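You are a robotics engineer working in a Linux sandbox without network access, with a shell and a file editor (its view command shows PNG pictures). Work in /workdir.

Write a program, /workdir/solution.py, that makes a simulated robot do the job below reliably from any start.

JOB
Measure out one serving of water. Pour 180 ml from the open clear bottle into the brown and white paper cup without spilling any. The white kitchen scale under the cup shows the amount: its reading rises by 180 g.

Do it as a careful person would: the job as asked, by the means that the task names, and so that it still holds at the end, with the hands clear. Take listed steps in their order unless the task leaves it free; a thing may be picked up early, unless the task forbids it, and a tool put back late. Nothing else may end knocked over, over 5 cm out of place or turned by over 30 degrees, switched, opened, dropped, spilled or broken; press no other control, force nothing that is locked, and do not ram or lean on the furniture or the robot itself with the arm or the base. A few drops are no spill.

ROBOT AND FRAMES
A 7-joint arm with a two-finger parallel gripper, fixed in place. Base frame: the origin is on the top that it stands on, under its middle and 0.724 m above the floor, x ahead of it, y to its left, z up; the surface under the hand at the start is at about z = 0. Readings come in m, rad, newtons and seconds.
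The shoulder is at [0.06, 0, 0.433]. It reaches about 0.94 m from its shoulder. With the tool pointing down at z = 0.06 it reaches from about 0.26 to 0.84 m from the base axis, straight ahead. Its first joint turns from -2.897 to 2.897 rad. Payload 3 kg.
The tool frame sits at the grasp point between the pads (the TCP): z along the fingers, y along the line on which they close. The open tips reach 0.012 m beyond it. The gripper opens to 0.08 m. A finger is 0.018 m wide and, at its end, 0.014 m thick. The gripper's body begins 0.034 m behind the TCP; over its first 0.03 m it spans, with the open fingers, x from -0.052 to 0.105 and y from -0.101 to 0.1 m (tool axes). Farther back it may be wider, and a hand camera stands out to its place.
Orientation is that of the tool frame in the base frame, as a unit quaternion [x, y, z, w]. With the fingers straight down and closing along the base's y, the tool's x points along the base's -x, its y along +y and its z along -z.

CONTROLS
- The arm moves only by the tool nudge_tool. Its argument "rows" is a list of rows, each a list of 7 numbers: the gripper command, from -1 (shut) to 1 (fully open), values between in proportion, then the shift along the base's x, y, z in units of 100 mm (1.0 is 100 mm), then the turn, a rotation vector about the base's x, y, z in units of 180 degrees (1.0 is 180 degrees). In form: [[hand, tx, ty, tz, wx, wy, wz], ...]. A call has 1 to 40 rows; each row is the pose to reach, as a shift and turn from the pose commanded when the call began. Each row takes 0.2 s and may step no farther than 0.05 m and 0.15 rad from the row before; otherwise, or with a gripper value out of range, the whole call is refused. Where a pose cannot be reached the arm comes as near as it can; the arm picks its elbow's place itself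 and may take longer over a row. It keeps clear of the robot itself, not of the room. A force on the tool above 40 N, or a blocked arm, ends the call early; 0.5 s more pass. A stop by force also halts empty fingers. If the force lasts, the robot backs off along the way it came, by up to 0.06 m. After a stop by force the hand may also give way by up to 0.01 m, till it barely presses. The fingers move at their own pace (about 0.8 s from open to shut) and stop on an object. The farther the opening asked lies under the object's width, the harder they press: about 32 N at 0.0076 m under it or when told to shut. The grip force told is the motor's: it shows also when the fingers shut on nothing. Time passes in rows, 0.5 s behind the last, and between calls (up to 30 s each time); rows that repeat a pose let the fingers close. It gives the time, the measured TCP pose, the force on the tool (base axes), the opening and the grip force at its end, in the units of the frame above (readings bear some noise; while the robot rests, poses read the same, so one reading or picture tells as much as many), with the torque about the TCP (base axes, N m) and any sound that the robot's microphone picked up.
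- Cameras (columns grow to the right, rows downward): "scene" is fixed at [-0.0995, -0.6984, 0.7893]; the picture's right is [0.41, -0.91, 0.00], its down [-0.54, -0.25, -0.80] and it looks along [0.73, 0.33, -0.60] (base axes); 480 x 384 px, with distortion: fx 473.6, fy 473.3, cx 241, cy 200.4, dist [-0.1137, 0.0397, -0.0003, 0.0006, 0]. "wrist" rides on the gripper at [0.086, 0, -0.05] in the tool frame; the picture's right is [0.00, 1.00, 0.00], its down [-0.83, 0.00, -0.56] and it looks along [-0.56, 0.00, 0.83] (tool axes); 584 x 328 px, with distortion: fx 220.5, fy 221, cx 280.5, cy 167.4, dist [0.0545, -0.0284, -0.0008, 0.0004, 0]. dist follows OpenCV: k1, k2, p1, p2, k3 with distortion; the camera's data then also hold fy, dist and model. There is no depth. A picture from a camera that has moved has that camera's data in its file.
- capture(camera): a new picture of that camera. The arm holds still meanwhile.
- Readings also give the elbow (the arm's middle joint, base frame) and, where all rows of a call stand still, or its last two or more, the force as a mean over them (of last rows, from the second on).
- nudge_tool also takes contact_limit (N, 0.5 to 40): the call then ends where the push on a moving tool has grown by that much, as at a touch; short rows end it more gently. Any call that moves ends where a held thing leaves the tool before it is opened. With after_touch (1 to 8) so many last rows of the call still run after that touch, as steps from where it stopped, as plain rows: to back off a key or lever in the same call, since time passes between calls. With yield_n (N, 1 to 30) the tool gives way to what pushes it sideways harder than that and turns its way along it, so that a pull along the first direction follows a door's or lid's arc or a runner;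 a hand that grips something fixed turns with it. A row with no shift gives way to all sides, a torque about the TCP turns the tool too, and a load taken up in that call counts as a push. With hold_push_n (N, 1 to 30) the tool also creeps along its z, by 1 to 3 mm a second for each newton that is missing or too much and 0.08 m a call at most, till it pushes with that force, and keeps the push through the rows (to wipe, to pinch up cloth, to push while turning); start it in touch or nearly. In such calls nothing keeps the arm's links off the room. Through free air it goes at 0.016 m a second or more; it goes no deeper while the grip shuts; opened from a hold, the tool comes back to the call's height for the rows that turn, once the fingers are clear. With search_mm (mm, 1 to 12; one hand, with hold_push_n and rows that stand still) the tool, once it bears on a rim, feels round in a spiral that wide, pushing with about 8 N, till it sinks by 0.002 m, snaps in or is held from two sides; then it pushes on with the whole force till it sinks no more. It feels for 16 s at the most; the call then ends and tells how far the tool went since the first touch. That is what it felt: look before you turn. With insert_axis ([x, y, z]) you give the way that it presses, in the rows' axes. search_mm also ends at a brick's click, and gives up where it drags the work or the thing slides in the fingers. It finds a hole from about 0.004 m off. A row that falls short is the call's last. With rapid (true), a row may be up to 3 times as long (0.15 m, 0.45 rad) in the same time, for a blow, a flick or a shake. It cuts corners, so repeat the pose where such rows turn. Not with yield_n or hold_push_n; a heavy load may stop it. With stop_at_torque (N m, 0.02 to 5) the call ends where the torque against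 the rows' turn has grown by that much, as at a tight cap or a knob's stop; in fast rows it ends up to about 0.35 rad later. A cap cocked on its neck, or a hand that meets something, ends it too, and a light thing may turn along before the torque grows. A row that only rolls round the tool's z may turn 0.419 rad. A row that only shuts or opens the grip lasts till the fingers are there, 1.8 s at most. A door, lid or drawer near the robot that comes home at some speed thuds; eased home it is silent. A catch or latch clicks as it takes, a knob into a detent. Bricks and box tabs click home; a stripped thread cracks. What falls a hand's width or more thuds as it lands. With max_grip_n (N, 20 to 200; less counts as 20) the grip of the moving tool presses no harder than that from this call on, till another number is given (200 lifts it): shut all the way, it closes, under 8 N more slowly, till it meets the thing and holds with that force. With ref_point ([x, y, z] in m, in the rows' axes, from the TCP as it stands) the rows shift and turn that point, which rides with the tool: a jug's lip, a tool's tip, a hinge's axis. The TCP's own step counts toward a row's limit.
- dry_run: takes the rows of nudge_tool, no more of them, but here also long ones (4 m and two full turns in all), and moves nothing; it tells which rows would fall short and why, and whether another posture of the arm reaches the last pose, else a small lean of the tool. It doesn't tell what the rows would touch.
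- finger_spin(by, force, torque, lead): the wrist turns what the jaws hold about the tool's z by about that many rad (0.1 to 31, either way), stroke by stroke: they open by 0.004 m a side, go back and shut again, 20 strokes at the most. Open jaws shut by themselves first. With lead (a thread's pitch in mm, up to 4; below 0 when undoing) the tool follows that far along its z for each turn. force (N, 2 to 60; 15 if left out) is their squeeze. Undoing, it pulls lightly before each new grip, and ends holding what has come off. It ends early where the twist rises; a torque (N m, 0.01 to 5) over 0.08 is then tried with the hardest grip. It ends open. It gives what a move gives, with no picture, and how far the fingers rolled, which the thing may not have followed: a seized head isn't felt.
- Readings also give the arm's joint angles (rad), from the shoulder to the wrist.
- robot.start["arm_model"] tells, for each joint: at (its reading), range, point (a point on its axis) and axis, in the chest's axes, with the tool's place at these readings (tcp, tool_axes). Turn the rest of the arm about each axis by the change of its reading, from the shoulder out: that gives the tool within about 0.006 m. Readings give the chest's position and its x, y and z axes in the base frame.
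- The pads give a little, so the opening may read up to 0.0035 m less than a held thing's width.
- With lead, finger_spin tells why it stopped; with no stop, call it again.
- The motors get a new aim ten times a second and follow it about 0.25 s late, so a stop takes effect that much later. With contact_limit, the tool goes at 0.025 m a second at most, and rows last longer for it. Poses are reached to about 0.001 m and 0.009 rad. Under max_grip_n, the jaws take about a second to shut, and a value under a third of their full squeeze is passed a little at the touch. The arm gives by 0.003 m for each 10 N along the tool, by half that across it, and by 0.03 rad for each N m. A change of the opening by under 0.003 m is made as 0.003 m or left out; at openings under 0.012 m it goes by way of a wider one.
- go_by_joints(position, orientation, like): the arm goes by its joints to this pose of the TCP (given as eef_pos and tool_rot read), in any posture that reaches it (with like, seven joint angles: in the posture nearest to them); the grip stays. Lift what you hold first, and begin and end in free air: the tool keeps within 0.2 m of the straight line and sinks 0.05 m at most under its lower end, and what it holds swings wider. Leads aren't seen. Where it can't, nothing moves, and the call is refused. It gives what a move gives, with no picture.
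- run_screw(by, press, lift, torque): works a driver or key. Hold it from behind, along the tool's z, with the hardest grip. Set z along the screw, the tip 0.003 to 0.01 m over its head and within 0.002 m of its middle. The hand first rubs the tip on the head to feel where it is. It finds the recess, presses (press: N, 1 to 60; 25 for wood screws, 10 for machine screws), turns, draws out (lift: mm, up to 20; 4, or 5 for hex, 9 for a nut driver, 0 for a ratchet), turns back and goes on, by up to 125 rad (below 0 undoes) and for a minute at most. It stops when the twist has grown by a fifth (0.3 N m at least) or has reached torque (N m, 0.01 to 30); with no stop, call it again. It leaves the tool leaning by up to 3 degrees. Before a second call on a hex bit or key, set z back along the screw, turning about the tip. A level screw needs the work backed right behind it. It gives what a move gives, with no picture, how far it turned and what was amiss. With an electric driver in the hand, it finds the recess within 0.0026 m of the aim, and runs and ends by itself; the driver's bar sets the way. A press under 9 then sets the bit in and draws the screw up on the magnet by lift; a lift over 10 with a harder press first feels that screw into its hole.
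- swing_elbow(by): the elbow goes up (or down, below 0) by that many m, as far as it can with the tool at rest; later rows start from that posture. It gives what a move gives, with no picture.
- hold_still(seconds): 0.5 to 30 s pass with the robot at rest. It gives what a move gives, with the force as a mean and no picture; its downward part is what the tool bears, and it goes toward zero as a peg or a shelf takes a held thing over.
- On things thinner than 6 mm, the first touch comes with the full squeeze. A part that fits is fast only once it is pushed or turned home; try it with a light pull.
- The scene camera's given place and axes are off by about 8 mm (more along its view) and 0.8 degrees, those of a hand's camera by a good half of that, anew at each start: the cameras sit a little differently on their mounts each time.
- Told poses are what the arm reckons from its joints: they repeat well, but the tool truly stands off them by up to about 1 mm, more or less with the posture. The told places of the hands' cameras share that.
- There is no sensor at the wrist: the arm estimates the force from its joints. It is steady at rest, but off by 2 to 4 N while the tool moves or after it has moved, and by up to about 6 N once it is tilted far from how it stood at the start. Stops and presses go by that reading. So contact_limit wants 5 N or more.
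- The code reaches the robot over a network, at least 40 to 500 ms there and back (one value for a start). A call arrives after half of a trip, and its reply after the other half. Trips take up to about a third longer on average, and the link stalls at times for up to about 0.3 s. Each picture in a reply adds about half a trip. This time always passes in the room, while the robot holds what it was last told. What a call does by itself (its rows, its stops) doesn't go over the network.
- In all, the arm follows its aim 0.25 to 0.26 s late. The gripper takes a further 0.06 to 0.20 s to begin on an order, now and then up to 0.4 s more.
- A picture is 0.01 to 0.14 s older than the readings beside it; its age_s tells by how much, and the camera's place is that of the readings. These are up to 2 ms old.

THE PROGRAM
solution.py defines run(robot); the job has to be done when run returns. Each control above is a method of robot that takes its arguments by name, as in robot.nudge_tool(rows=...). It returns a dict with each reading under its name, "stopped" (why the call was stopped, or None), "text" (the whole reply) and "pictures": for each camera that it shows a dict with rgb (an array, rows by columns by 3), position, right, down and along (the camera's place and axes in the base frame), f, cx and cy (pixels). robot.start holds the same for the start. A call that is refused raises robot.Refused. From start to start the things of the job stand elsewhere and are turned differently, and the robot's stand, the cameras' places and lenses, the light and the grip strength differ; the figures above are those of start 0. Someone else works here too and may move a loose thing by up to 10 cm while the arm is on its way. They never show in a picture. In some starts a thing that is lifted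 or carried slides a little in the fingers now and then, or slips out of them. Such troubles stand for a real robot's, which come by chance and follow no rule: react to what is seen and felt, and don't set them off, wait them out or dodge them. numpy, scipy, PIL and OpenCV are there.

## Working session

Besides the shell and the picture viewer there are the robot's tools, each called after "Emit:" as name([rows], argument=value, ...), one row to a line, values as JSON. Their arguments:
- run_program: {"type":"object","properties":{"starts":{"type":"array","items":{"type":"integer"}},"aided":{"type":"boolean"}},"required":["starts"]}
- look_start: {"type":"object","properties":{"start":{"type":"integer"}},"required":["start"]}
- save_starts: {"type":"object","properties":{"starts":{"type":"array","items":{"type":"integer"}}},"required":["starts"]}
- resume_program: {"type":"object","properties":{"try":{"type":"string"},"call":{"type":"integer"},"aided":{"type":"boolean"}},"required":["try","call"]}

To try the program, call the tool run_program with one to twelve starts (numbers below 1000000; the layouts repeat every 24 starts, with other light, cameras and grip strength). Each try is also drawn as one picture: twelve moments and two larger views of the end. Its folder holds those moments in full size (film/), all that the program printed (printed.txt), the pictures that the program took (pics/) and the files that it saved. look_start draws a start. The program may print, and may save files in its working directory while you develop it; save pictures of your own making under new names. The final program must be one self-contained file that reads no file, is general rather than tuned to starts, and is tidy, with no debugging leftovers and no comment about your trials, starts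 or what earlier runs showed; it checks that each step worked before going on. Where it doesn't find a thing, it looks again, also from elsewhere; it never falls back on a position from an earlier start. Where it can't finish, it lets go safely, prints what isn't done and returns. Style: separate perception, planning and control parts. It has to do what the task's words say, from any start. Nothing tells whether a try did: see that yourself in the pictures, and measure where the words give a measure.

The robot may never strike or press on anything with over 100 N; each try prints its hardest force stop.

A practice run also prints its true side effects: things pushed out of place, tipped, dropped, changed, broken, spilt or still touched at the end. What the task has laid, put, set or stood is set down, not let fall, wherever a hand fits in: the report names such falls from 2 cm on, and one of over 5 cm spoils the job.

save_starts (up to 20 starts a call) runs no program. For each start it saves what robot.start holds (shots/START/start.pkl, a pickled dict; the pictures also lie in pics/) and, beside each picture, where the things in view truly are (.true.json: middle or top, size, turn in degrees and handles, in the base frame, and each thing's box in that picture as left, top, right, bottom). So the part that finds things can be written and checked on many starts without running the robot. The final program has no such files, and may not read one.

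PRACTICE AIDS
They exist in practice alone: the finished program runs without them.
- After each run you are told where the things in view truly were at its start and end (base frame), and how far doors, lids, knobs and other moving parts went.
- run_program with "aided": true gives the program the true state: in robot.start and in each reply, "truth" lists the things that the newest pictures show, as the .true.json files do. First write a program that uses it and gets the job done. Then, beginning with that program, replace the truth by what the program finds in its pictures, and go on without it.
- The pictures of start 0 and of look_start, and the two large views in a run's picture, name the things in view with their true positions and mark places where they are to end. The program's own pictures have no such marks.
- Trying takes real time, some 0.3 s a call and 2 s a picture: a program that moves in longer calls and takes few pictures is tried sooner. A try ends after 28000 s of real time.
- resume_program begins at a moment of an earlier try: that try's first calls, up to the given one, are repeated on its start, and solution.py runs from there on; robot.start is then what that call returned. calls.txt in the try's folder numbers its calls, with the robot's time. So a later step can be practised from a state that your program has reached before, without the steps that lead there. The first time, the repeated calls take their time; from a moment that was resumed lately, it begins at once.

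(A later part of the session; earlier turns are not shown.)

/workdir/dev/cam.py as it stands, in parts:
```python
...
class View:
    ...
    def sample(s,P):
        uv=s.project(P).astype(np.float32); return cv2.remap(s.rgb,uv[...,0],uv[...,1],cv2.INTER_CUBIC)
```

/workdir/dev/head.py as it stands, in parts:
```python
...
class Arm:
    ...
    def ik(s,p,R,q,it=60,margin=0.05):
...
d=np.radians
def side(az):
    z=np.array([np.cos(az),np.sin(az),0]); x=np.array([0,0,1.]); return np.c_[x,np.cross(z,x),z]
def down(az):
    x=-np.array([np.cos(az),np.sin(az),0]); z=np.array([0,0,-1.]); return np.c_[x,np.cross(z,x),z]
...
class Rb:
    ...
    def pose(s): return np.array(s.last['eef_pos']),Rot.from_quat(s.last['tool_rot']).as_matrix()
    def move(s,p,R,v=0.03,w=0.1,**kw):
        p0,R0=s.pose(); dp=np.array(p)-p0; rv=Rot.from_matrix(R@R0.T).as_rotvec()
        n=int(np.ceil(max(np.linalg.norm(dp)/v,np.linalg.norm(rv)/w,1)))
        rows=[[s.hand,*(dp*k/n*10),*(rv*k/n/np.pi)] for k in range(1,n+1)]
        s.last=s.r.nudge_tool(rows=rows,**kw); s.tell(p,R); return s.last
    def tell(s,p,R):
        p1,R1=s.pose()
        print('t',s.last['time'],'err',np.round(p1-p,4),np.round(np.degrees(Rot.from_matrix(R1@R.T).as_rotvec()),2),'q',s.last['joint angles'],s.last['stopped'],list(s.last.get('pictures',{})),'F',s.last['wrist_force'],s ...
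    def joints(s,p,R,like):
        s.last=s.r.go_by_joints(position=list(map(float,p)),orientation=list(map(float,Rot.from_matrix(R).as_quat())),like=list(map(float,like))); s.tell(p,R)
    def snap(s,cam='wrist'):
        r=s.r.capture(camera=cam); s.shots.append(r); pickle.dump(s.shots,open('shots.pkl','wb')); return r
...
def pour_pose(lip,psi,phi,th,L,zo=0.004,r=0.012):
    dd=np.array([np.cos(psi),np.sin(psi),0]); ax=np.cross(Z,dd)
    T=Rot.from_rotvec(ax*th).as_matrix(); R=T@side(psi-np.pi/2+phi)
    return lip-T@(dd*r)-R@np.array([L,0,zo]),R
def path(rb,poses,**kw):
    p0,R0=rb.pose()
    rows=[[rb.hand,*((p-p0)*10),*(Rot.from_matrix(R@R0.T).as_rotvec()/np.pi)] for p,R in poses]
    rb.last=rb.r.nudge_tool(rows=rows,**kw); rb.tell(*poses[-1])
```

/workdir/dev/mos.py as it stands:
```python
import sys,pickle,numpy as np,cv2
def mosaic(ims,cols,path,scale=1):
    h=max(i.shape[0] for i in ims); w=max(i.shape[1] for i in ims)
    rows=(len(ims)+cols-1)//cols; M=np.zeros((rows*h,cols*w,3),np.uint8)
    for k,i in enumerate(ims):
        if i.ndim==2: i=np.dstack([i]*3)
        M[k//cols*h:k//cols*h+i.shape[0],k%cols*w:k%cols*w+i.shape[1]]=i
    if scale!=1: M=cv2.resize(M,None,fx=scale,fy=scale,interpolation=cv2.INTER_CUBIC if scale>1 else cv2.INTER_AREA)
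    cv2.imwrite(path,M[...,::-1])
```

View /tmp/a.png

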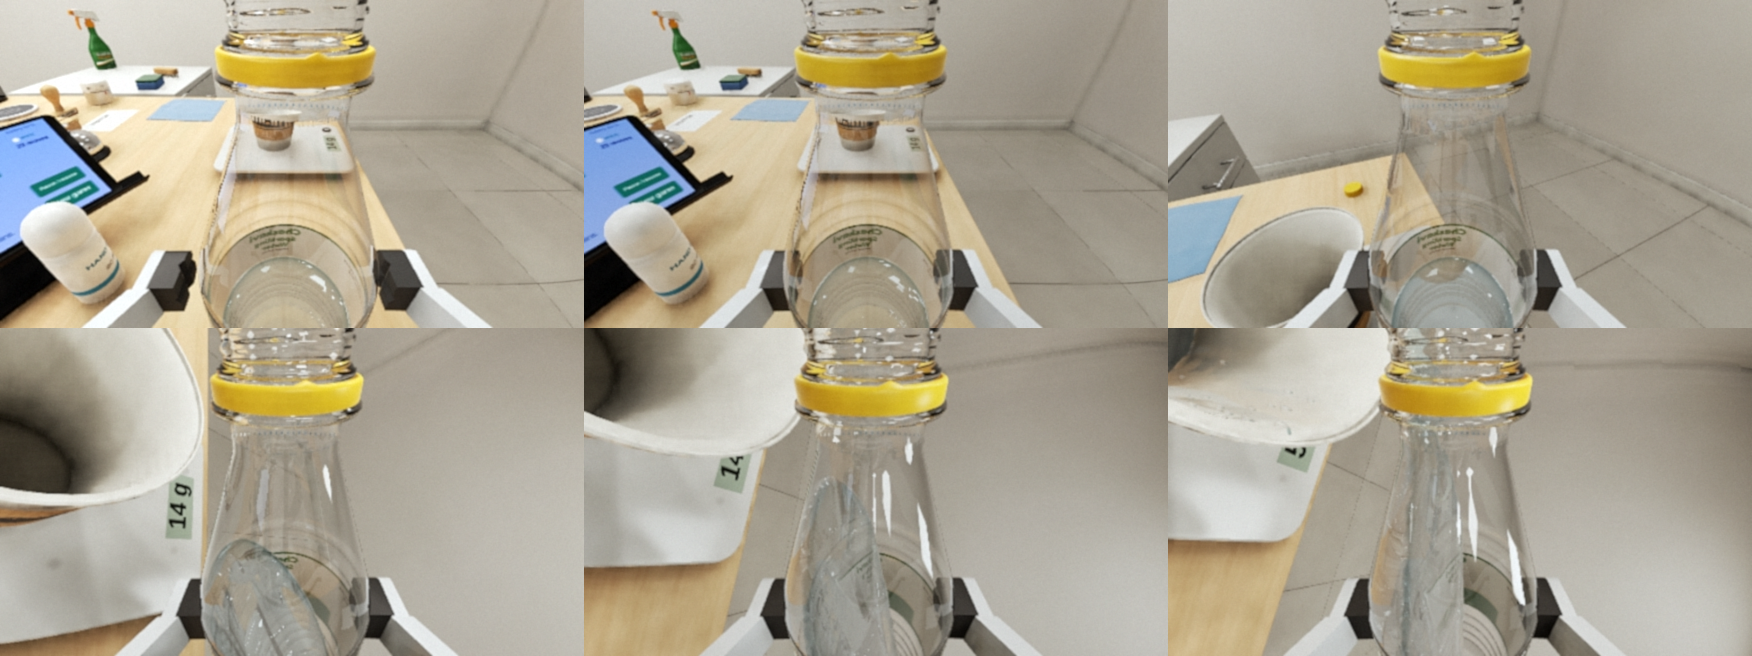

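View /tmp/b.png

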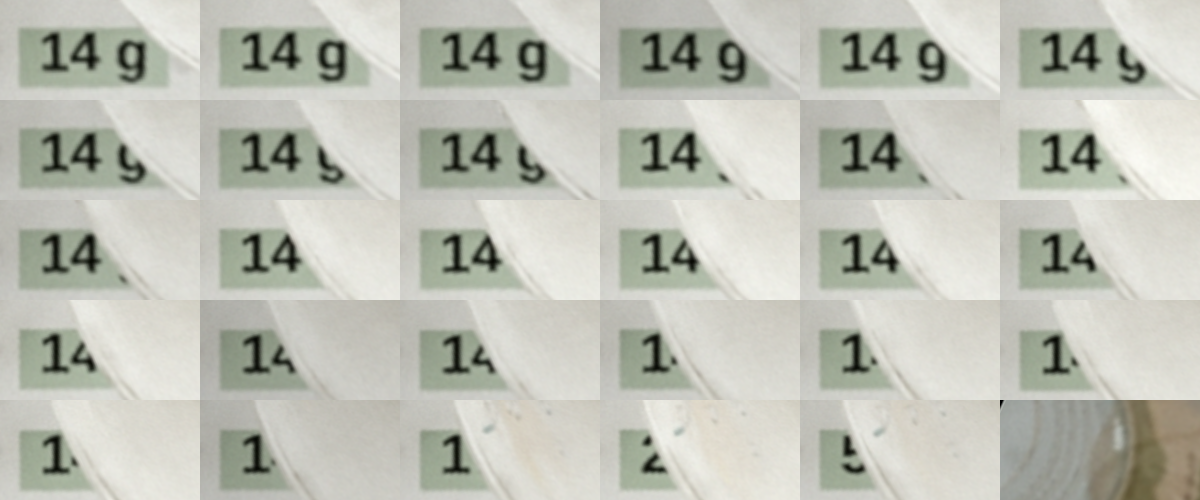

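View /workdir/runs/004_start0/film.png

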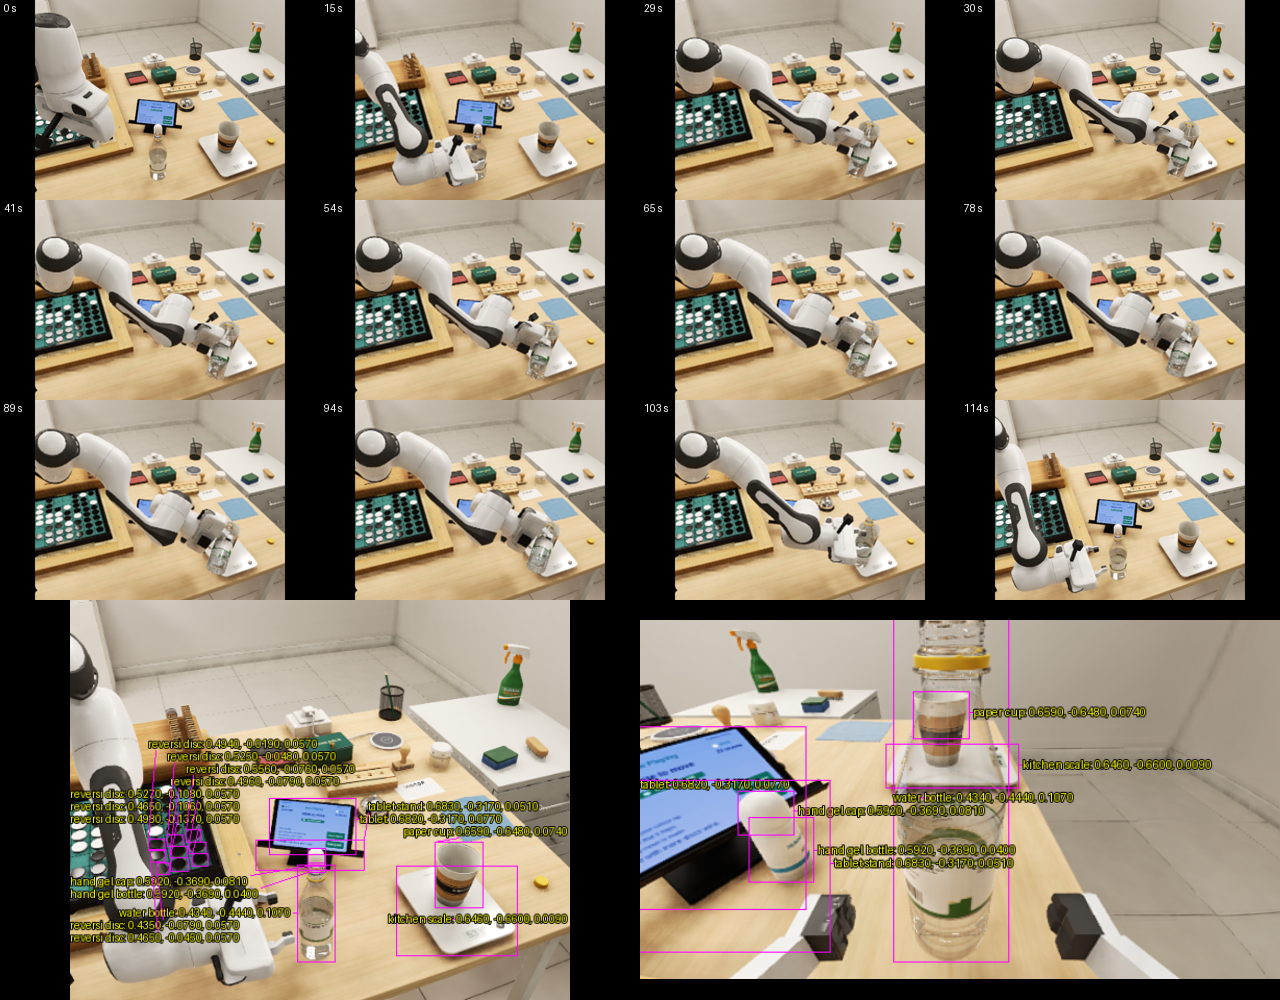

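```bash
cd /workdir; cat > dev/explore3.py <<'E'
exec(open('dev/head.py').read())
np.set_printoptions(precision=2,suppress=True,linewidth=200)
s=pickle.load(open('shots/7/start.pkl','rb')); A=Arm(s)
Rc=np.array([[0,1,0],[-.83,0,-.56],[-.56,0,.83]])
prof=np.array([[0,.032],[.127,.032],[.14,.030],[.16,.024],[.18,.0155],[.187,.0135],[.19,.0165],[.2,.016],[.201,.0135],[.213,.0135]])
def margins(c,p,R,L):
    cam=p+R@[0.086,0,-0.05]
    T=c+np.array([[x,-0.104+y,0.018] for x in (-0.028,0.009) for y in (-0.006,0.011)])
    t=np.linspace(0,1,100)[:,None,None]; ray=cam+(T-cam)*t
    rc=np.hypot(ray[...,0]-c[0],ray[...,1]-c[1])-np.interp(ray[...,2],[.018,.13],[.029,.045]); dz=ray[...,2]-.13
    mc=np.where(dz>0,np.hypot(np.maximum(rc,0),dz),rc).min()
    B=(ray-p)@R; zb=B[...,0]+0.213-L
    mb=(np.hypot(B[...,1],B[...,2]-0.004)-np.interp(zb,*prof.T)).min()
    cc=((T-cam)@R)@Rc.T; uv=np.c_[280+220*cc[:,0]/cc[:,2],167+220*cc[:,1]/cc[:,2]]
    return mc,mb,uv.min(0)
c=np.array([0.974,0.008,0])
for h in (0.118,0.11):
 for back,lat in ((0.018,0),(0.024,0.0),(0.022,0.008)):
  print('h',h,'back',back,'lat',lat)
  for psi in (45,52,60,67):
    line=''
    for phi in (5,15,25,35):
        q=np.array([0.1,1.2,-0.3,1.1,-2,0.5,-2.1]); okall=True; q4=9; M=[]
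        dd=np.array([np.cos(d(psi)),np.sin(d(psi)),0])
        for th in (80,90,102):
            p,R=pour_pose(c-back*dd+lat*np.cross(Z,dd)+0.15*Z,d(psi),d(phi),d(th),0.213-h)
            q,ok=A.ik(p,R,q); okall&=ok; q4=min(q4,q[3]); m=margins(c,p,R,0.213-h); M.append([m[0]*1e3,m[1]*1e3,*m[2]])
        M=np.min(M,0)
        line+=f' | phi{phi} {"ok" if okall else "--"} {q4:.2f} c{M[0]:.0f} b{M[1]:.0f} uv{M[2]:.0f},{M[3]:.0f}'
    print(psi,line)
E
python3 dev/explore3.py
```

```text
h 0.118 back 0.018 lat 0
45  | phi5 ok 1.11 c-6 b18 uv-19,28 | phi15 ok 1.14 c-9 b12 uv49,26 | phi25 ok 1.12 c-11 b7 uv103,26 | phi35 ok 1.09 c-12 b1 uv147,25
52  | phi5 ok 1.09 c-3 b20 uv-41,47 | phi15 ok 1.10 c-6 b15 uv32,42 | phi25 ok 1.08 c-8 b9 uv88,40 | phi35 ok 1.07 c-9 b3 uv134,38
60  | phi5 ok 1.03 c0 b22 uv-74,67 | phi15 ok 0.99 c-2 b17 uv8,59 | phi25 ok 0.93 c-4 b11 uv68,54 | phi35 ok 0.93 c-5 b4 uv117,51
67  | phi5 ok 0.93 c3 b24 uv-112,83 | phi15 ok 0.83 c1 b18 uv-19,73 | phi25 ok 0.70 c-1 b12 uv47,66 | phi35 ok 0.79 c-2 b6 uv99,61
h 0.118 back 0.024 lat 0.0
45  | phi5 ok 1.14 c-2 b18 uv-26,14 | phi15 ok 1.17 c-5 b12 uv45,15 | phi25 ok 1.15 c-7 b6 uv100,15 | phi35 ok 1.12 c-8 b-0 uv145,16
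52  | phi5 ok 1.12 c1 b20 uv-49,34 | phi15 ok 1.12 c-2 b14 uv27,31 | phi25 ok 1.10 c-4 b9 uv85,30 | phi35 ok 1.09 c-5 b3 uv132,29
60  | phi5 ok 1.05 c4 b22 uv-84,54 | phi15 ok 1.01 c2 b18 uv2,48 | phi25 ok 0.94 c-0 b11 uv64,45 | phi35 ok 0.94 c-1 b5 uv114,42
67  | phi5 ok 0.95 c7 b24 uv-124,71 | phi15 ok 0.85 c5 b19 uv-27,62 | phi25 ok 0.71 c3 b13 uv42,56 | phi35 ok 0.80 c2 b7 uv96,53
h 0.118 back 0.022 lat 0.008
45  | phi5 ok 1.16 c-2 b17 uv-5,19 | phi15 ok 1.20 c-4 b11 uv61,19 | phi25 ok 1.18 c-7 b5 uv113,19 | phi35 ok 1.15 c-9 b-2 uv156,19
52  | phi5 ok 1.15 c2 b18 uv-25,37 | phi15 ok 1.16 c-1 b13 uv45,34 | phi25 ok 1.13 c-3 b8 uv99,33 | phi35 ok 1.12 c-5 b1 uv144,32
60  | phi5 ok 1.10 c6 b21 uv-55,56 | phi15 ok 1.06 c3 b16 uv22,50 | phi25 ok 1.00 c1 b10 uv80,47 | phi35 ok 0.99 c-1 b3 uv127,44
67  | phi5 ok 1.01 c9 b23 uv-90,72 | phi15 ok 0.93 c6 b18 uv-3,63 | phi25 ok 0.79 c4 b11 uv60,58 | phi35 ok 0.84 c2 b5 uv110,54
h 0.11 back 0.018 lat 0
45  | phi5 ok 1.14 c-1 b20 uv-32,9 | phi15 ok 1.17 c-4 b14 uv41,11 | phi25 ok 1.17 c-6 b7 uv97,12 | phi35 ok 1.13 c-7 b1 uv143,12
52  | phi5 ok 1.12 c2 b20 uv-55,29 | phi15 ok 1.12 c-1 b14 uv23,27 | phi25 ok 1.10 c-2 b8 uv82,26 | phi35 ok 1.09 c-3 b1 uv130,25
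60  | phi5 ok 1.05 c5 b21 uv-91,49 | phi15 ok 1.01 c3 b15 uv-3,44 | phi25 ok 0.94 c1 b9 uv61,41 | phi35 ok 0.94 c0 b2 uv112,39
67  | phi5 ok 0.95 c8 b22 uv-133,66 | phi15 ok 0.85 c6 b16 uv-32,58 | phi25 ok 0.70 c4 b10 uv39,53 | phi35 ok 0.79 c3 b3 uv94,49
h 0.11 back 0.024 lat 0.0
45  | phi5 ok 1.17 c2 b20 uv-40,-5 | phi15 ok 1.20 c0 b14 uv36,-2 | phi25 ok 1.19 c-2 b8 uv94,1 | phi35 ok 1.16 c-3 b1 uv141,2
52  | phi5 ok 1.15 c6 b21 uv-64,14 | phi15 ok 1.15 c3 b15 uv18,15 | phi25 ok 1.12 c1 b9 uv79,16 | phi35 ok 1.11 c0 b2 uv128,16
60  | phi5 ok 1.07 c9 b22 uv-102,35 | phi15 ok 1.03 c7 b16 uv-10,32 | phi25 ok 0.96 c5 b9 uv57,31 | phi35 ok 0.96 c4 b3 uv109,29
67  | phi5 ok 0.96 c11 b23 uv-147,52 | phi15 ok 0.87 c9 b17 uv-40,46 | phi25 ok 0.71 c8 b11 uv34,42 | phi35 ok 0.80 c6 b4 uv90,40
h 0.11 back 0.022 lat 0.008
45  | phi5 ok 1.20 c3 b19 uv-17,1 | phi15 ok 1.23 c1 b13 uv53,3 | phi25 ok 1.22 c-2 b6 uv108,5 | phi35 ok 1.19 c-4 b-0 uv153,6
52  | phi5 ok 1.18 c7 b20 uv-38,19 | phi15 ok 1.18 c4 b13 uv36,19 | phi25 ok 1.16 c2 b7 uv93,19 | phi35 ok 1.14 c-0 b0 uv140,19
60  | phi5 ok 1.12 c10 b20 uv-71,39 | phi15 ok 1.08 c8 b14 uv12,35 | phi25 ok 1.01 c5 b8 uv74,33 | phi35 ok 1.00 c4 b1 uv123,32
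67  | phi5 ok 1.03 c13 b21 uv-108,54 | phi15 ok 0.94 c11 b15 uv-15,48 | phi25 ok 0.80 c9 b9 uv52,45 | phi35 ok 0.84 c7 b2 uv105,42
```

```bash
cd /workdir; fc-list 2>/dev/null | head; find / -name "*.ttf" -o -name "*.otf" 2>/dev/null | head; cat dev/head.py > solution.py; cat >> solution.py <<'E'
def run(robot):
    A=Arm(robot.start); rb=Rb(robot)
    T={t['name']:np.array(t['centre']) for t in robot.start['truth']}
    b=T['water bottle']*[1,1,0]; c=T['paper cup']*[1,1,0]; az=np.arctan2(c[1],c[0]); u=np.array([np.cos(az),np.sin(az),0]); n=np.array([-u[1],u[0],0])
    h=0.113
    rb.move(0.5*u+0.4*Z,down(az)); 
    R=side(az); p=b-0.08*u+0.3*Z
    q,ok=A.ik(p,R,[az+0.8,1.0,-0.5,2.3,-2.6,1.5,0.5]); print(q,ok)
    rb.joints(p,R,q)
    rb.move(b-0.07*u+h*Z,R); rb.move(b-0.004*u+h*Z,R,v=0.01)
    rb.hand=-1; rb.last=robot.nudge_tool(rows=[[-1,0,0,0,0,0,0]]*6)
    rb.move(b-0.004*u+(h+0.05)*Z,R,v=0.01); r=rb.snap()
    psi=az+d(60); phi=d(22); dd=np.array([np.cos(psi),np.sin(psi),0]); L=0.213-h
    def lip(th):
        t=np.degrees(th)
        return c+np.cross(Z,dd)*np.interp(t,[0,50],[0.04,0.007])-dd*np.interp(t,[0,30,50,70],[0.10,0.05,0.028,0.025])+Z*np.interp(t,[0,30,50,70,90],[0.265,0.24,0.195,0.158,0.15])
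    P=lambda t: pour_pose(lip(d(t)),psi,phi,d(t),L)
    rb.move(*P(0),v=0.015,w=0.04)
    path(rb,[P(t) for t in np.arange(2,71,2)]); rb.snap()
    log=[]
    for t in list(np.arange(72,80,2))+list(np.arange(80,97,1.0)):
        path(rb,[P(t-0.5),P(t)]); r=rb.snap(); log.append((rb.last['time'],np.degrees(np.arccos(rb.pose()[1][2,0]))))
        if t>=80:
          for k in range(2):
            rb.last=robot.hold_still(seconds=0.7); r=rb.snap(); log.append((rb.last['time'],np.degrees(np.arccos(rb.pose()[1][2,0]))))
    path(rb,[P(t) for t in np.arange(94,75,-3)]); rb.snap()
    path(rb,[P(t) for t in np.arange(72,-1,-4)])
    rb.move(b-0.004*u+(h+0.05)*Z,R,v=0.015,w=0.04)
    rb.move(b-0.004*u+(h+0.001)*Z,R,v=0.01)
    rb.hand=1; rb.last=robot.nudge_tool(rows=[[1,0,0,0,0,0,0]]*6)
    rb.move(b-0.07*u+h*Z,R)
    pickle.dump(log,open('log.pkl','wb'))
E
```

```text
(no output)
```

Emit:
run_program(starts=[7], aided=true)

```text
start 7: the program ran to its end; ended at 124 s after 127 calls; force stops 0; side effects: none; picture: runs/005_start7/film.png
truly, at the start (base frame, m): water bottle middle [0.604, 0.032, 0.107], turned -155.0 degrees; paper cup middle [0.974, 0.008, 0.074], turned 0.0 degrees; reversi disc middle [0.37, 0.254, 0.057], turned 30.0 degrees; reversi disc middle [0.413, 0.251, 0.057], turned 67.0 degrees; reversi disc middle [0.328, 0.251, 0.057], turned -81.0 degrees; reversi disc middle [0.369, 0.295, 0.057], turned -155.0 degrees; reversi disc middle [0.33, 0.294, 0.057], turned 131.0 degrees; reversi disc middle [0.411, 0.297, 0.057], turned -44.0 degrees; reversi disc middle [0.454, 0.254, 0.057], turned 141.0 degrees; reversi disc middle [0.289, 0.252, 0.057], turned 168.0 degrees; reversi disc middle [0.372, 0.337, 0.057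], turned 57.0 degrees; reversi disc middle [0.286, 0.293, 0.057], turned 20.0 degrees; reversi disc middle [0.457, 0.295, 0.057], turned 104.0 degrees; reversi disc middle [0.413, 0.336, 0.057], turned -118.0 degrees; reversi disc middle [0.328, 0.341, 0.057], turned -54.0 degrees; reversi disc middle [0.499, 0.255, 0.057], turned 178.0 degrees
truly, at the end (base frame, m): water bottle middle [0.604, 0.033, 0.107], turned -155.0 degrees; paper cup middle [0.974, 0.008, 0.074], turned 0.0 degrees; hand gel cap middle [0.73, 0.158, 0.081], turned 20.0 degrees; hand gel bottle middle [0.73, 0.158, 0.04], turned 20.0 degrees; reversi disc middle [0.411, 0.297, 0.057], turned -44.0 degrees; reversi disc middle [0.328, 0.251, 0.057], turned -81.0 degrees; reversi disc middle [0.369, 0.295, 0.057], turned -155.0 degrees; tablet middle [0.756, 0.258, 0.077], turned -28.0 degrees; tablet stand middle [0.757, 0.259, 0.051], turned -28.0 degrees; reversi disc middle [0.413, 0.336, 0.057], turned -118.0 degrees; reversi disc middle [0.289, 0.252, 0.057], turned 168.0 degrees; reversi disc middle [0.33, 0.294, 0.057], turned 131.0 degrees; reversi disc middle [0.372, 0.337, 0.057], turned 57.0 degrees; reversi disc middle [0.286, 0.293, 0.057], turned 20.0 degrees; reversi disc middle [0.415, 0.38, 0.057], turned 94.0 degrees; reversi disc middle [0.328, 0.341, 0.057], turned -54.0 degrees
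truly, parts that move: kitchen scale tare button slides from 0 (shut) to 2 (open) mm: -0 at the start, -0 to -0 on the way, -0 at the end
.23] 0.0604
t 64.6 err [ 0.0006 -0.0005  0.0004] [-0.17  0.06 -0.06] q [0.347, 1.407, -0.906, 0.995, -1.639, 0.058, -1.979] None [] F [-2.0, 0.8, -3.6] [-0.14, -0.26, 0.06] 0.0604
t 69.1 err [-0.0004  0.0003  0.0005] [-0.08 -0.23 -0.02] q [0.356, 1.403, -0.908, 1.007, -1.639, 0.065, -1.991] None [] F [-1.0, 1.8, -3.5] [-0.15, -0.14, -0.12] 0.0604
t 73.5 err [-0.0003  0.0001  0.0002] [0.05 0.29 0.43] q [0.351, 1.396, -0.899, 1.011, -1.62, 0.059, -2.044] None [] F [-1.6, 0.3, -5.1] [-0.21, -0.24, -0.08] 0.0604
t 77.9 err [ 0.0002 -0.     -0.0004] [0.09 0.16 0.01] q [0.349, 1.388, -0.883, 1.021, -1.585, 0.077, -2.103] None [] F [-3.4, 2.6, -1.7] [-0.06, 0.0, -0.18] 0.0602
t 82.2 err [ 0.0003 -0.0005  0.0001] [-0.1  -0.48  0.03] q [0.358, 1.386, -0.888, 1.028, -1.587, 0.087, -2.112] None [] F [-2.0, 1.7, -3.1] [-0.05, -0.1, -0.16] 0.0602
t 86.5 err [ 0.0003  0.0002 -0.0003] [0.07 0.24 0.04] q [0.349, 1.368, -0.864, 1.04, -1.55, 0.089, -2.192] None [] F [-0.7, 0.1, -2.2] [-0.02, 0.04, -0.02] 0.0602
t 91.0 err [-0.0008 -0.0009  0.0005] [-0.27 -0.22 -0.26] q [0.361, 1.363, -0.867, 1.056, -1.548, 0.105, -2.208] None [] F [-2.3, -1.1, -3.4] [-0.15, -0.32, 0.16] 0.0602
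t 95.3 err [0.     0.0012 0.0002] [-0.08  0.32 -0.24] q [0.353, 1.349, -0.843, 1.063, -1.513, 0.115, -2.285] None [] F [-1.0, 0.9, -3.0] [-0.38, -0.21, -0.06] 0.0602
t 99.7 err [-0.0005  0.      0.0002] [ 0.42  0.16 -0.15] q [0.353, 1.342, -0.841, 1.068, -1.51, 0.115, -2.3] None [] F [-0.3, 0.2, -2.4] [-0.31, -0.13, -0.05] 0.0601
t 104.1 err [ 0.0005 -0.0004 -0.0002] [-0.21 -0.16  0.03] q [0.354, 1.344, -0.84, 1.066, -1.506, 0.127, -2.328] None [] F [-1.3, -1.0, -1.0] [-0.11, -0.01, 0.07] 0.0601
t 109.6 err [ 0.0002 -0.0007  0.0004] [-0.22  0.11 -0.09] q [0.312, 1.449, -0.883, 0.892, -1.955, 0.054, -1.492] None [] F [-0.7, 0.9, -0.3] [-0.01, 0.03, -0.11] 0.06
t 114.2 err [-0.0006  0.0004 -0.0008] [-0.43 -0.38  0.15] q [0.36, 1.201, -0.546, 1.391, -2.822, 0.864, 0.302] None [] F [-0.3, 0.3, -1.5] [-0.22, -0.26, -0.1] 0.06
t 118.9 err [0.0004 0.0002 0.0009] [ 0.4   0.16 -0.39] q [0.871, 0.81, -0.588, 2.48, -2.74, 1.449, 0.408] None [] F [1.6, 0.3, -3.4] [-0.03, -0.53, -0.04] 0.06
t 120.5 err [-0.0003  0.0004 -0.0004] [-0.   -0.    0.18] q [0.817, 0.969, -0.506, 2.389, -2.683, 1.515, 0.435] None [] F [-0.8, 2.4, -2.3] [0.02, -0.25, -0.16] 0.06
t 124.0 err [ 0.0008 -0.0007 -0.0001] [-0.   -0.    0.18] q [0.862, 0.948, -0.45, 2.553, -2.606, 1.644, 0.468] None [] F [0.1, 2.2, -0.4] [-0.2, 0.09, -0.26] 0.08
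```

```bash
cd /workdir; R=$(ls -d runs/*start7 | tail -1); python3 - $R <<'E'
import sys; sys.path.insert(0,'dev')
from mos import *; from cam import *
R=sys.argv[1]
S=pickle.load(open(R+'/shots.pkl','rb')); log=pickle.load(open(R+'/log.pkl','rb'))
W=[View(s['pictures']['wrist']) for s in S if 'wrist' in s['pictures']]
u=np.array([1,0,0]); n=np.array([0,1,0]); c=np.array([0.974,0.008,0.018])-0.104*n
X,Y=np.meshgrid(np.arange(-.04,.04,.0005),np.arange(.025,-.02,-.0005))
P=c+X[...,None]*u+Y[...,None]*n
ims=[]
for w,l in zip(W[2:],log+[(0,0)]):
    i=w.sample(P); cv2.putText(i,'%.1fs %.1f'%l,(2,12),0,0.45,(255,0,0)); ims.append(i)
mosaic(ims[4:],9,'/tmp/b.png')
mosaic([W[i].rgb for i in (0,1,20,35,45,55)],3,'/tmp/a.png')
E
```

```text
(no output)
```

View /tmp/a.png

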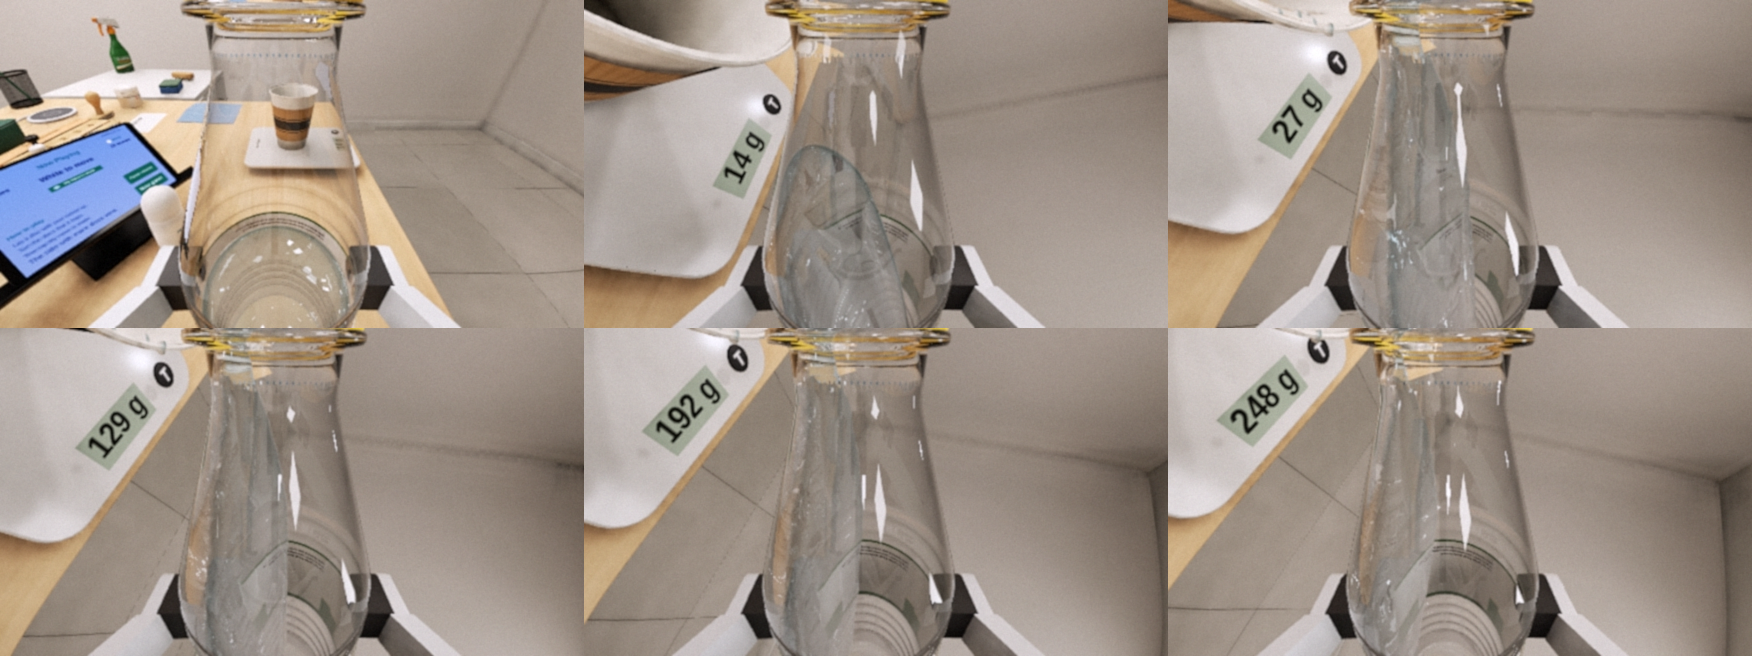

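View /tmp/b.png

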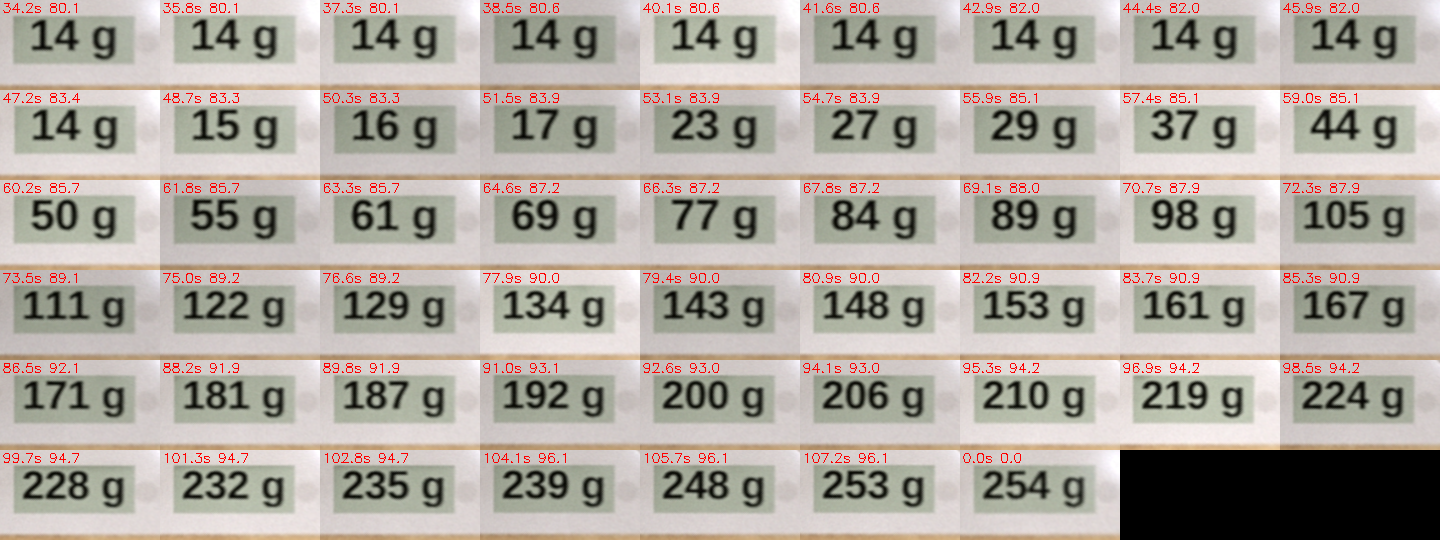

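```bash
cd /workdir; ls -l --time-style=full-iso runs/*/solution.py runs/*/film.png | cut -c30-; head -16 runs/005_start7/calls.txt | cut -c1-150; python3 - <<'E'
import sys; sys.path.insert(0,'dev')
from mos import *; from cam import *
from scipy.spatial.transform import Rotation as Rot
S=pickle.load(open('runs/005_start7/shots.pkl','rb')); print(S[0]['taken'],S[0]['text'],[s['pictures']['wrist']['age_s'] for s in S[:10]])
ims=[]
for i in range(40):
    s=pickle.load(open(f'shots/{i}/start.pkl','rb')); p=s['pictures']['wrist']
    R=Rot.from_quat(s['tool_rot']).as_matrix()
    if i<5: print(np.round(R.T@(p['position']-s['eef_pos']),4),np.round(R.T@p['along'],4),np.round(R.T@p['right'],4),p['cx'],p['cy'],p['dist'])
    if i<12: ims.append(p['rgb'][225:328,80:490])
mosaic(ims,3,'/tmp/a.png',1.5)
E
```

```text
234 1970-01-01 00:00:00.000000000 +0000 runs/003_start0/film.png
788 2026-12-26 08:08:22.399941546 +0000 runs/003_start0/solution.py
083 1970-01-01 00:00:00.000000000 +0000 runs/004_start0/film.png
937 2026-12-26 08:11:21.817923688 +0000 runs/004_start0/solution.py
531 1970-01-01 00:00:00.000000000 +0000 runs/005_start7/film.png
116 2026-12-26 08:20:55.560308970 +0000 runs/005_start7/solution.py
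1 2.4 s nudge_tool
2 6.8 s go_by_joints
3 9.0 s nudge_tool
4 11.1 s nudge_tool
5 13.3 s nudge_tool
6 15.2 s nudge_tool
7 15.3 s capture
8 20.0 s nudge_tool
9 27.6 s nudge_tool
10 27.8 s capture
11 29.1 s nudge_tool
12 29.2 s capture
13 30.3 s nudge_tool
14 30.5 s capture
15 31.6 s nudge_tool
16 31.8 s capture
 taken [0.092, 0.08, 0.1, 0.091, 0.084, 0.085, 0.096, 0.085, 0.074, 0.085]
[ 0.0863 -0.0012 -0.0508] [-5.620e-01  6.000e-04  8.272e-01] [ 3.e-04  1.e+00 -6.e-04] 280.5 167.4 [ 0.0545 -0.0284 -0.0008  0.0004  0.    ]
[ 0.0848  0.0014 -0.0512] [-0.5611  0.      0.8277] [3.e-04 1.e+00 3.e-04] 280.5 167.4 [ 0.0545 -0.0284 -0.0008  0.0004  0.    ]
[ 0.0873 -0.0013 -0.0511] [-5.617e-01 -1.000e-04  8.273e-01] [-3.e-04  1.e+00 -1.e-04] 280.5 167.4 [ 0.0545 -0.0284 -0.0008  0.0004  0.    ]
[ 0.0849 -0.002  -0.0514] [-0.5634  0.0016  0.8261] [ 1.6e-03  1.0e+00 -8.0e-04] 280.5 167.4 [ 0.0545 -0.0284 -0.0008  0.0004  0.    ]
[ 0.0868 -0.0018 -0.051 ] [-0.5627 -0.0018  0.8266] [-2.2e-03  1.0e+00  6.0e-04] 280.5 167.4 [ 0.0545 -0.0284 -0.0008  0.0004  0.    ]
```

View /tmp/a.png

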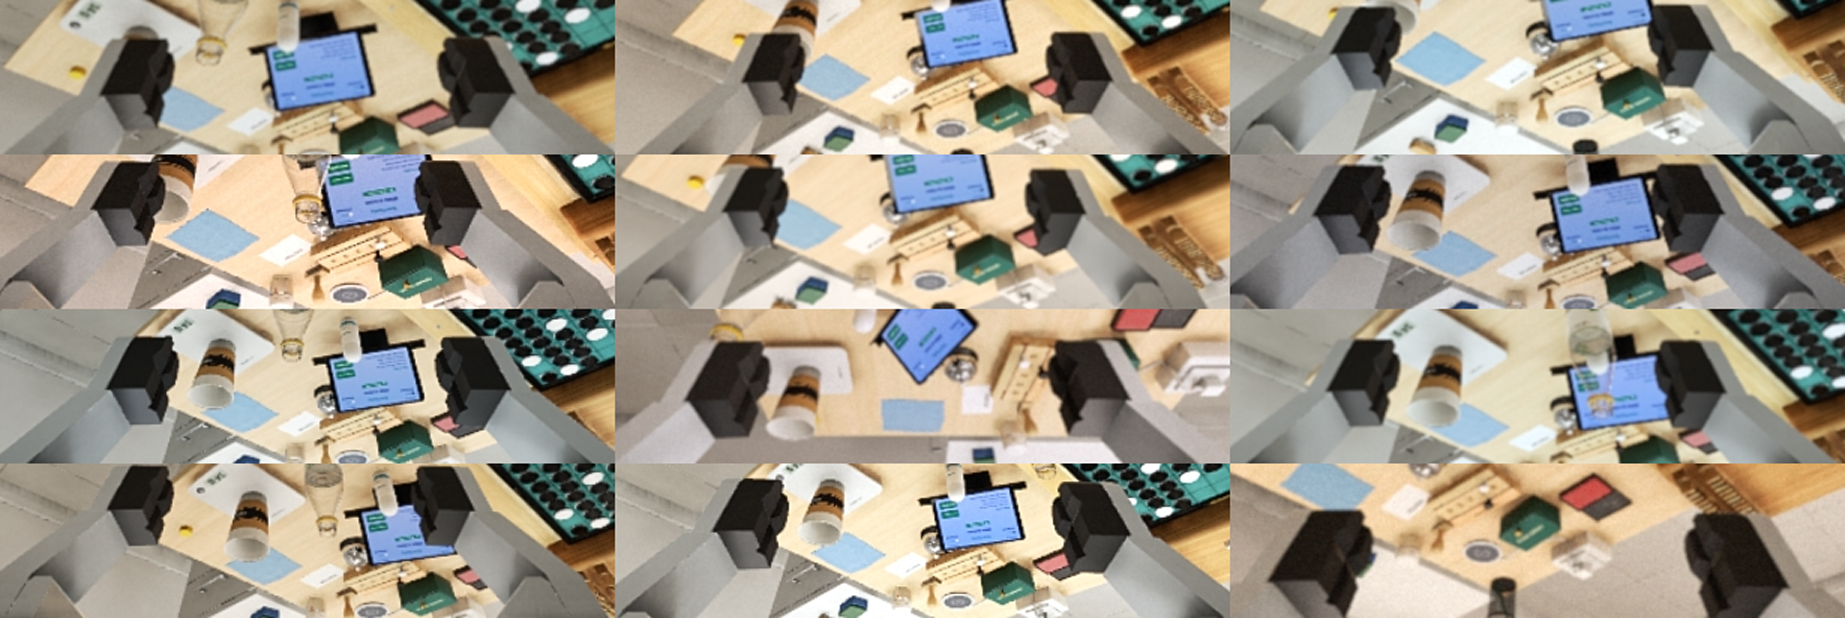

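```bash
cd /workdir; python3 - <<'E'
import sys; sys.path.insert(0,'dev')
from mos import *; from cam import *
ims=[]
for i,z in ((16,0.1),(7,0.1),(11,0.1)):
    s=pickle.load(open(f'shots/{i}/start.pkl','rb')); v=View(s['pictures']['scene'])
    X,Y=np.meshgrid(np.arange(-.3,.6,.0018),np.arange(.45,-.45,-.0018))
    im=v.sample(np.stack([X,Y,X*0+z],-1)).copy()
    for k in np.arange(-.3,.61,.1):
        cv2.line(im,(int((k+.3)/.0018),0),(int((k+.3)/.0018),500),(255,0,0) if abs(k)<.01 else (0,0,255),1)
    for k in np.arange(-.4,.41,.1):
        cv2.line(im,(0,int((.45-k)/.0018)),(500,int((.45-k)/.0018)),(255,0,0) if abs(k)<.01 else (0,0,255),1)
    ims.append(im)
mosaic(ims,3,'/tmp/a.png')
E
```

```text
(no output)
```

View /tmp/a.png

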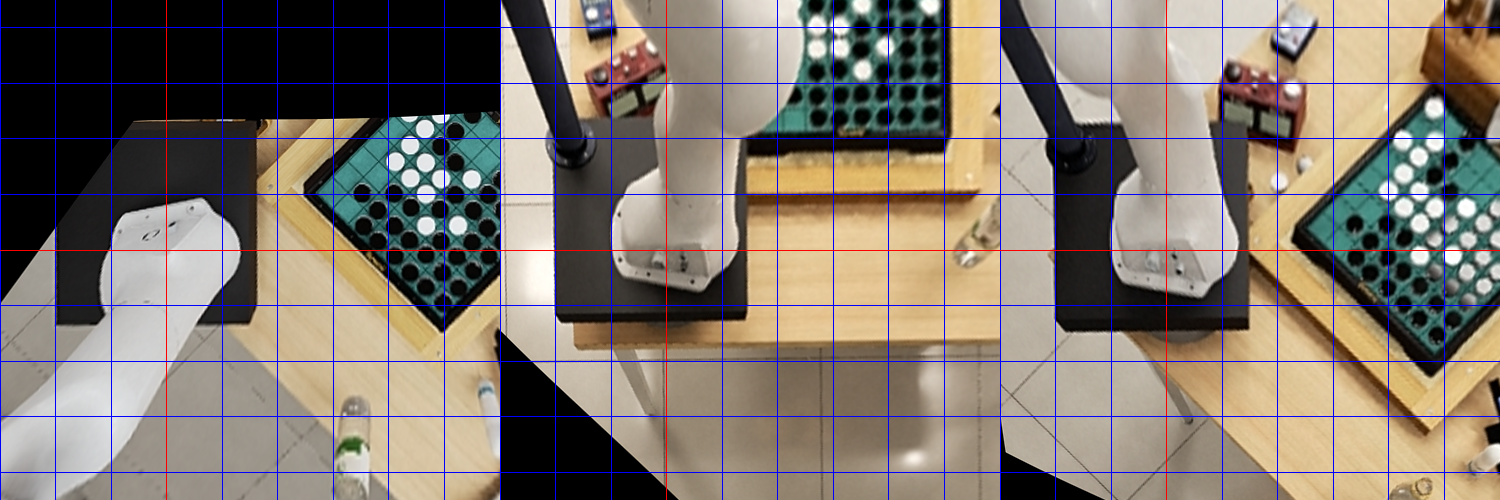

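```bash
cd /workdir; python3 - <<'E'
import sys; sys.path.insert(0,'dev')
from mos import *; from cam import *
S=pickle.load(open('runs/003_start0/shots.pkl','rb'))
W=[View(s['pictures']['wrist']) for s in S if 'wrist' in s['pictures']]
M=np.max([w.rgb for w in W[:7]],0)
ims=[]
for x0 in (135,355):
    c=cv2.resize(M[240:320,x0:x0+80],None,fx=7,fy=7,interpolation=cv2.INTER_CUBIC)
    for k in range(0,80,10):
        cv2.putText(c,str(x0+k),(k*7,10),0,0.4,(255,0,0)); cv2.putText(c,str(240+k),(0,k*7+8),0,0.4,(255,0,0))
        for j in range(0,80,10): cv2.circle(c,(k*7+3,j*7+3),1,(255,0,0),-1)
    ims.append(c)
cup=np.array([0.659,-0.648,0])
U=[]
for w in (W[1],W[2],W[3],W[4],W[5]):
    a0=np.arctan2(*(w.o-cup)[[1,0]])
    A,Zz=np.meshgrid(a0+np.linspace(-1.2,1.2,110),np.arange(.14,0,-.00025))
    r=np.interp(Zz,[.018,.13],[.029,.044])
    u=w.sample(cup+np.stack([r*np.cos(A),r*np.sin(A),Zz],-1)).copy()
    for k in range(0,14): cv2.putText(u,'-%d'%(140-10*k),(0,k*40+4),0,0.35,(255,0,0))
    U.append(u)
ims.append(np.hstack(U))
mosaic(ims,3,'/tmp/a.png')
E
```

```text
(no output)
```

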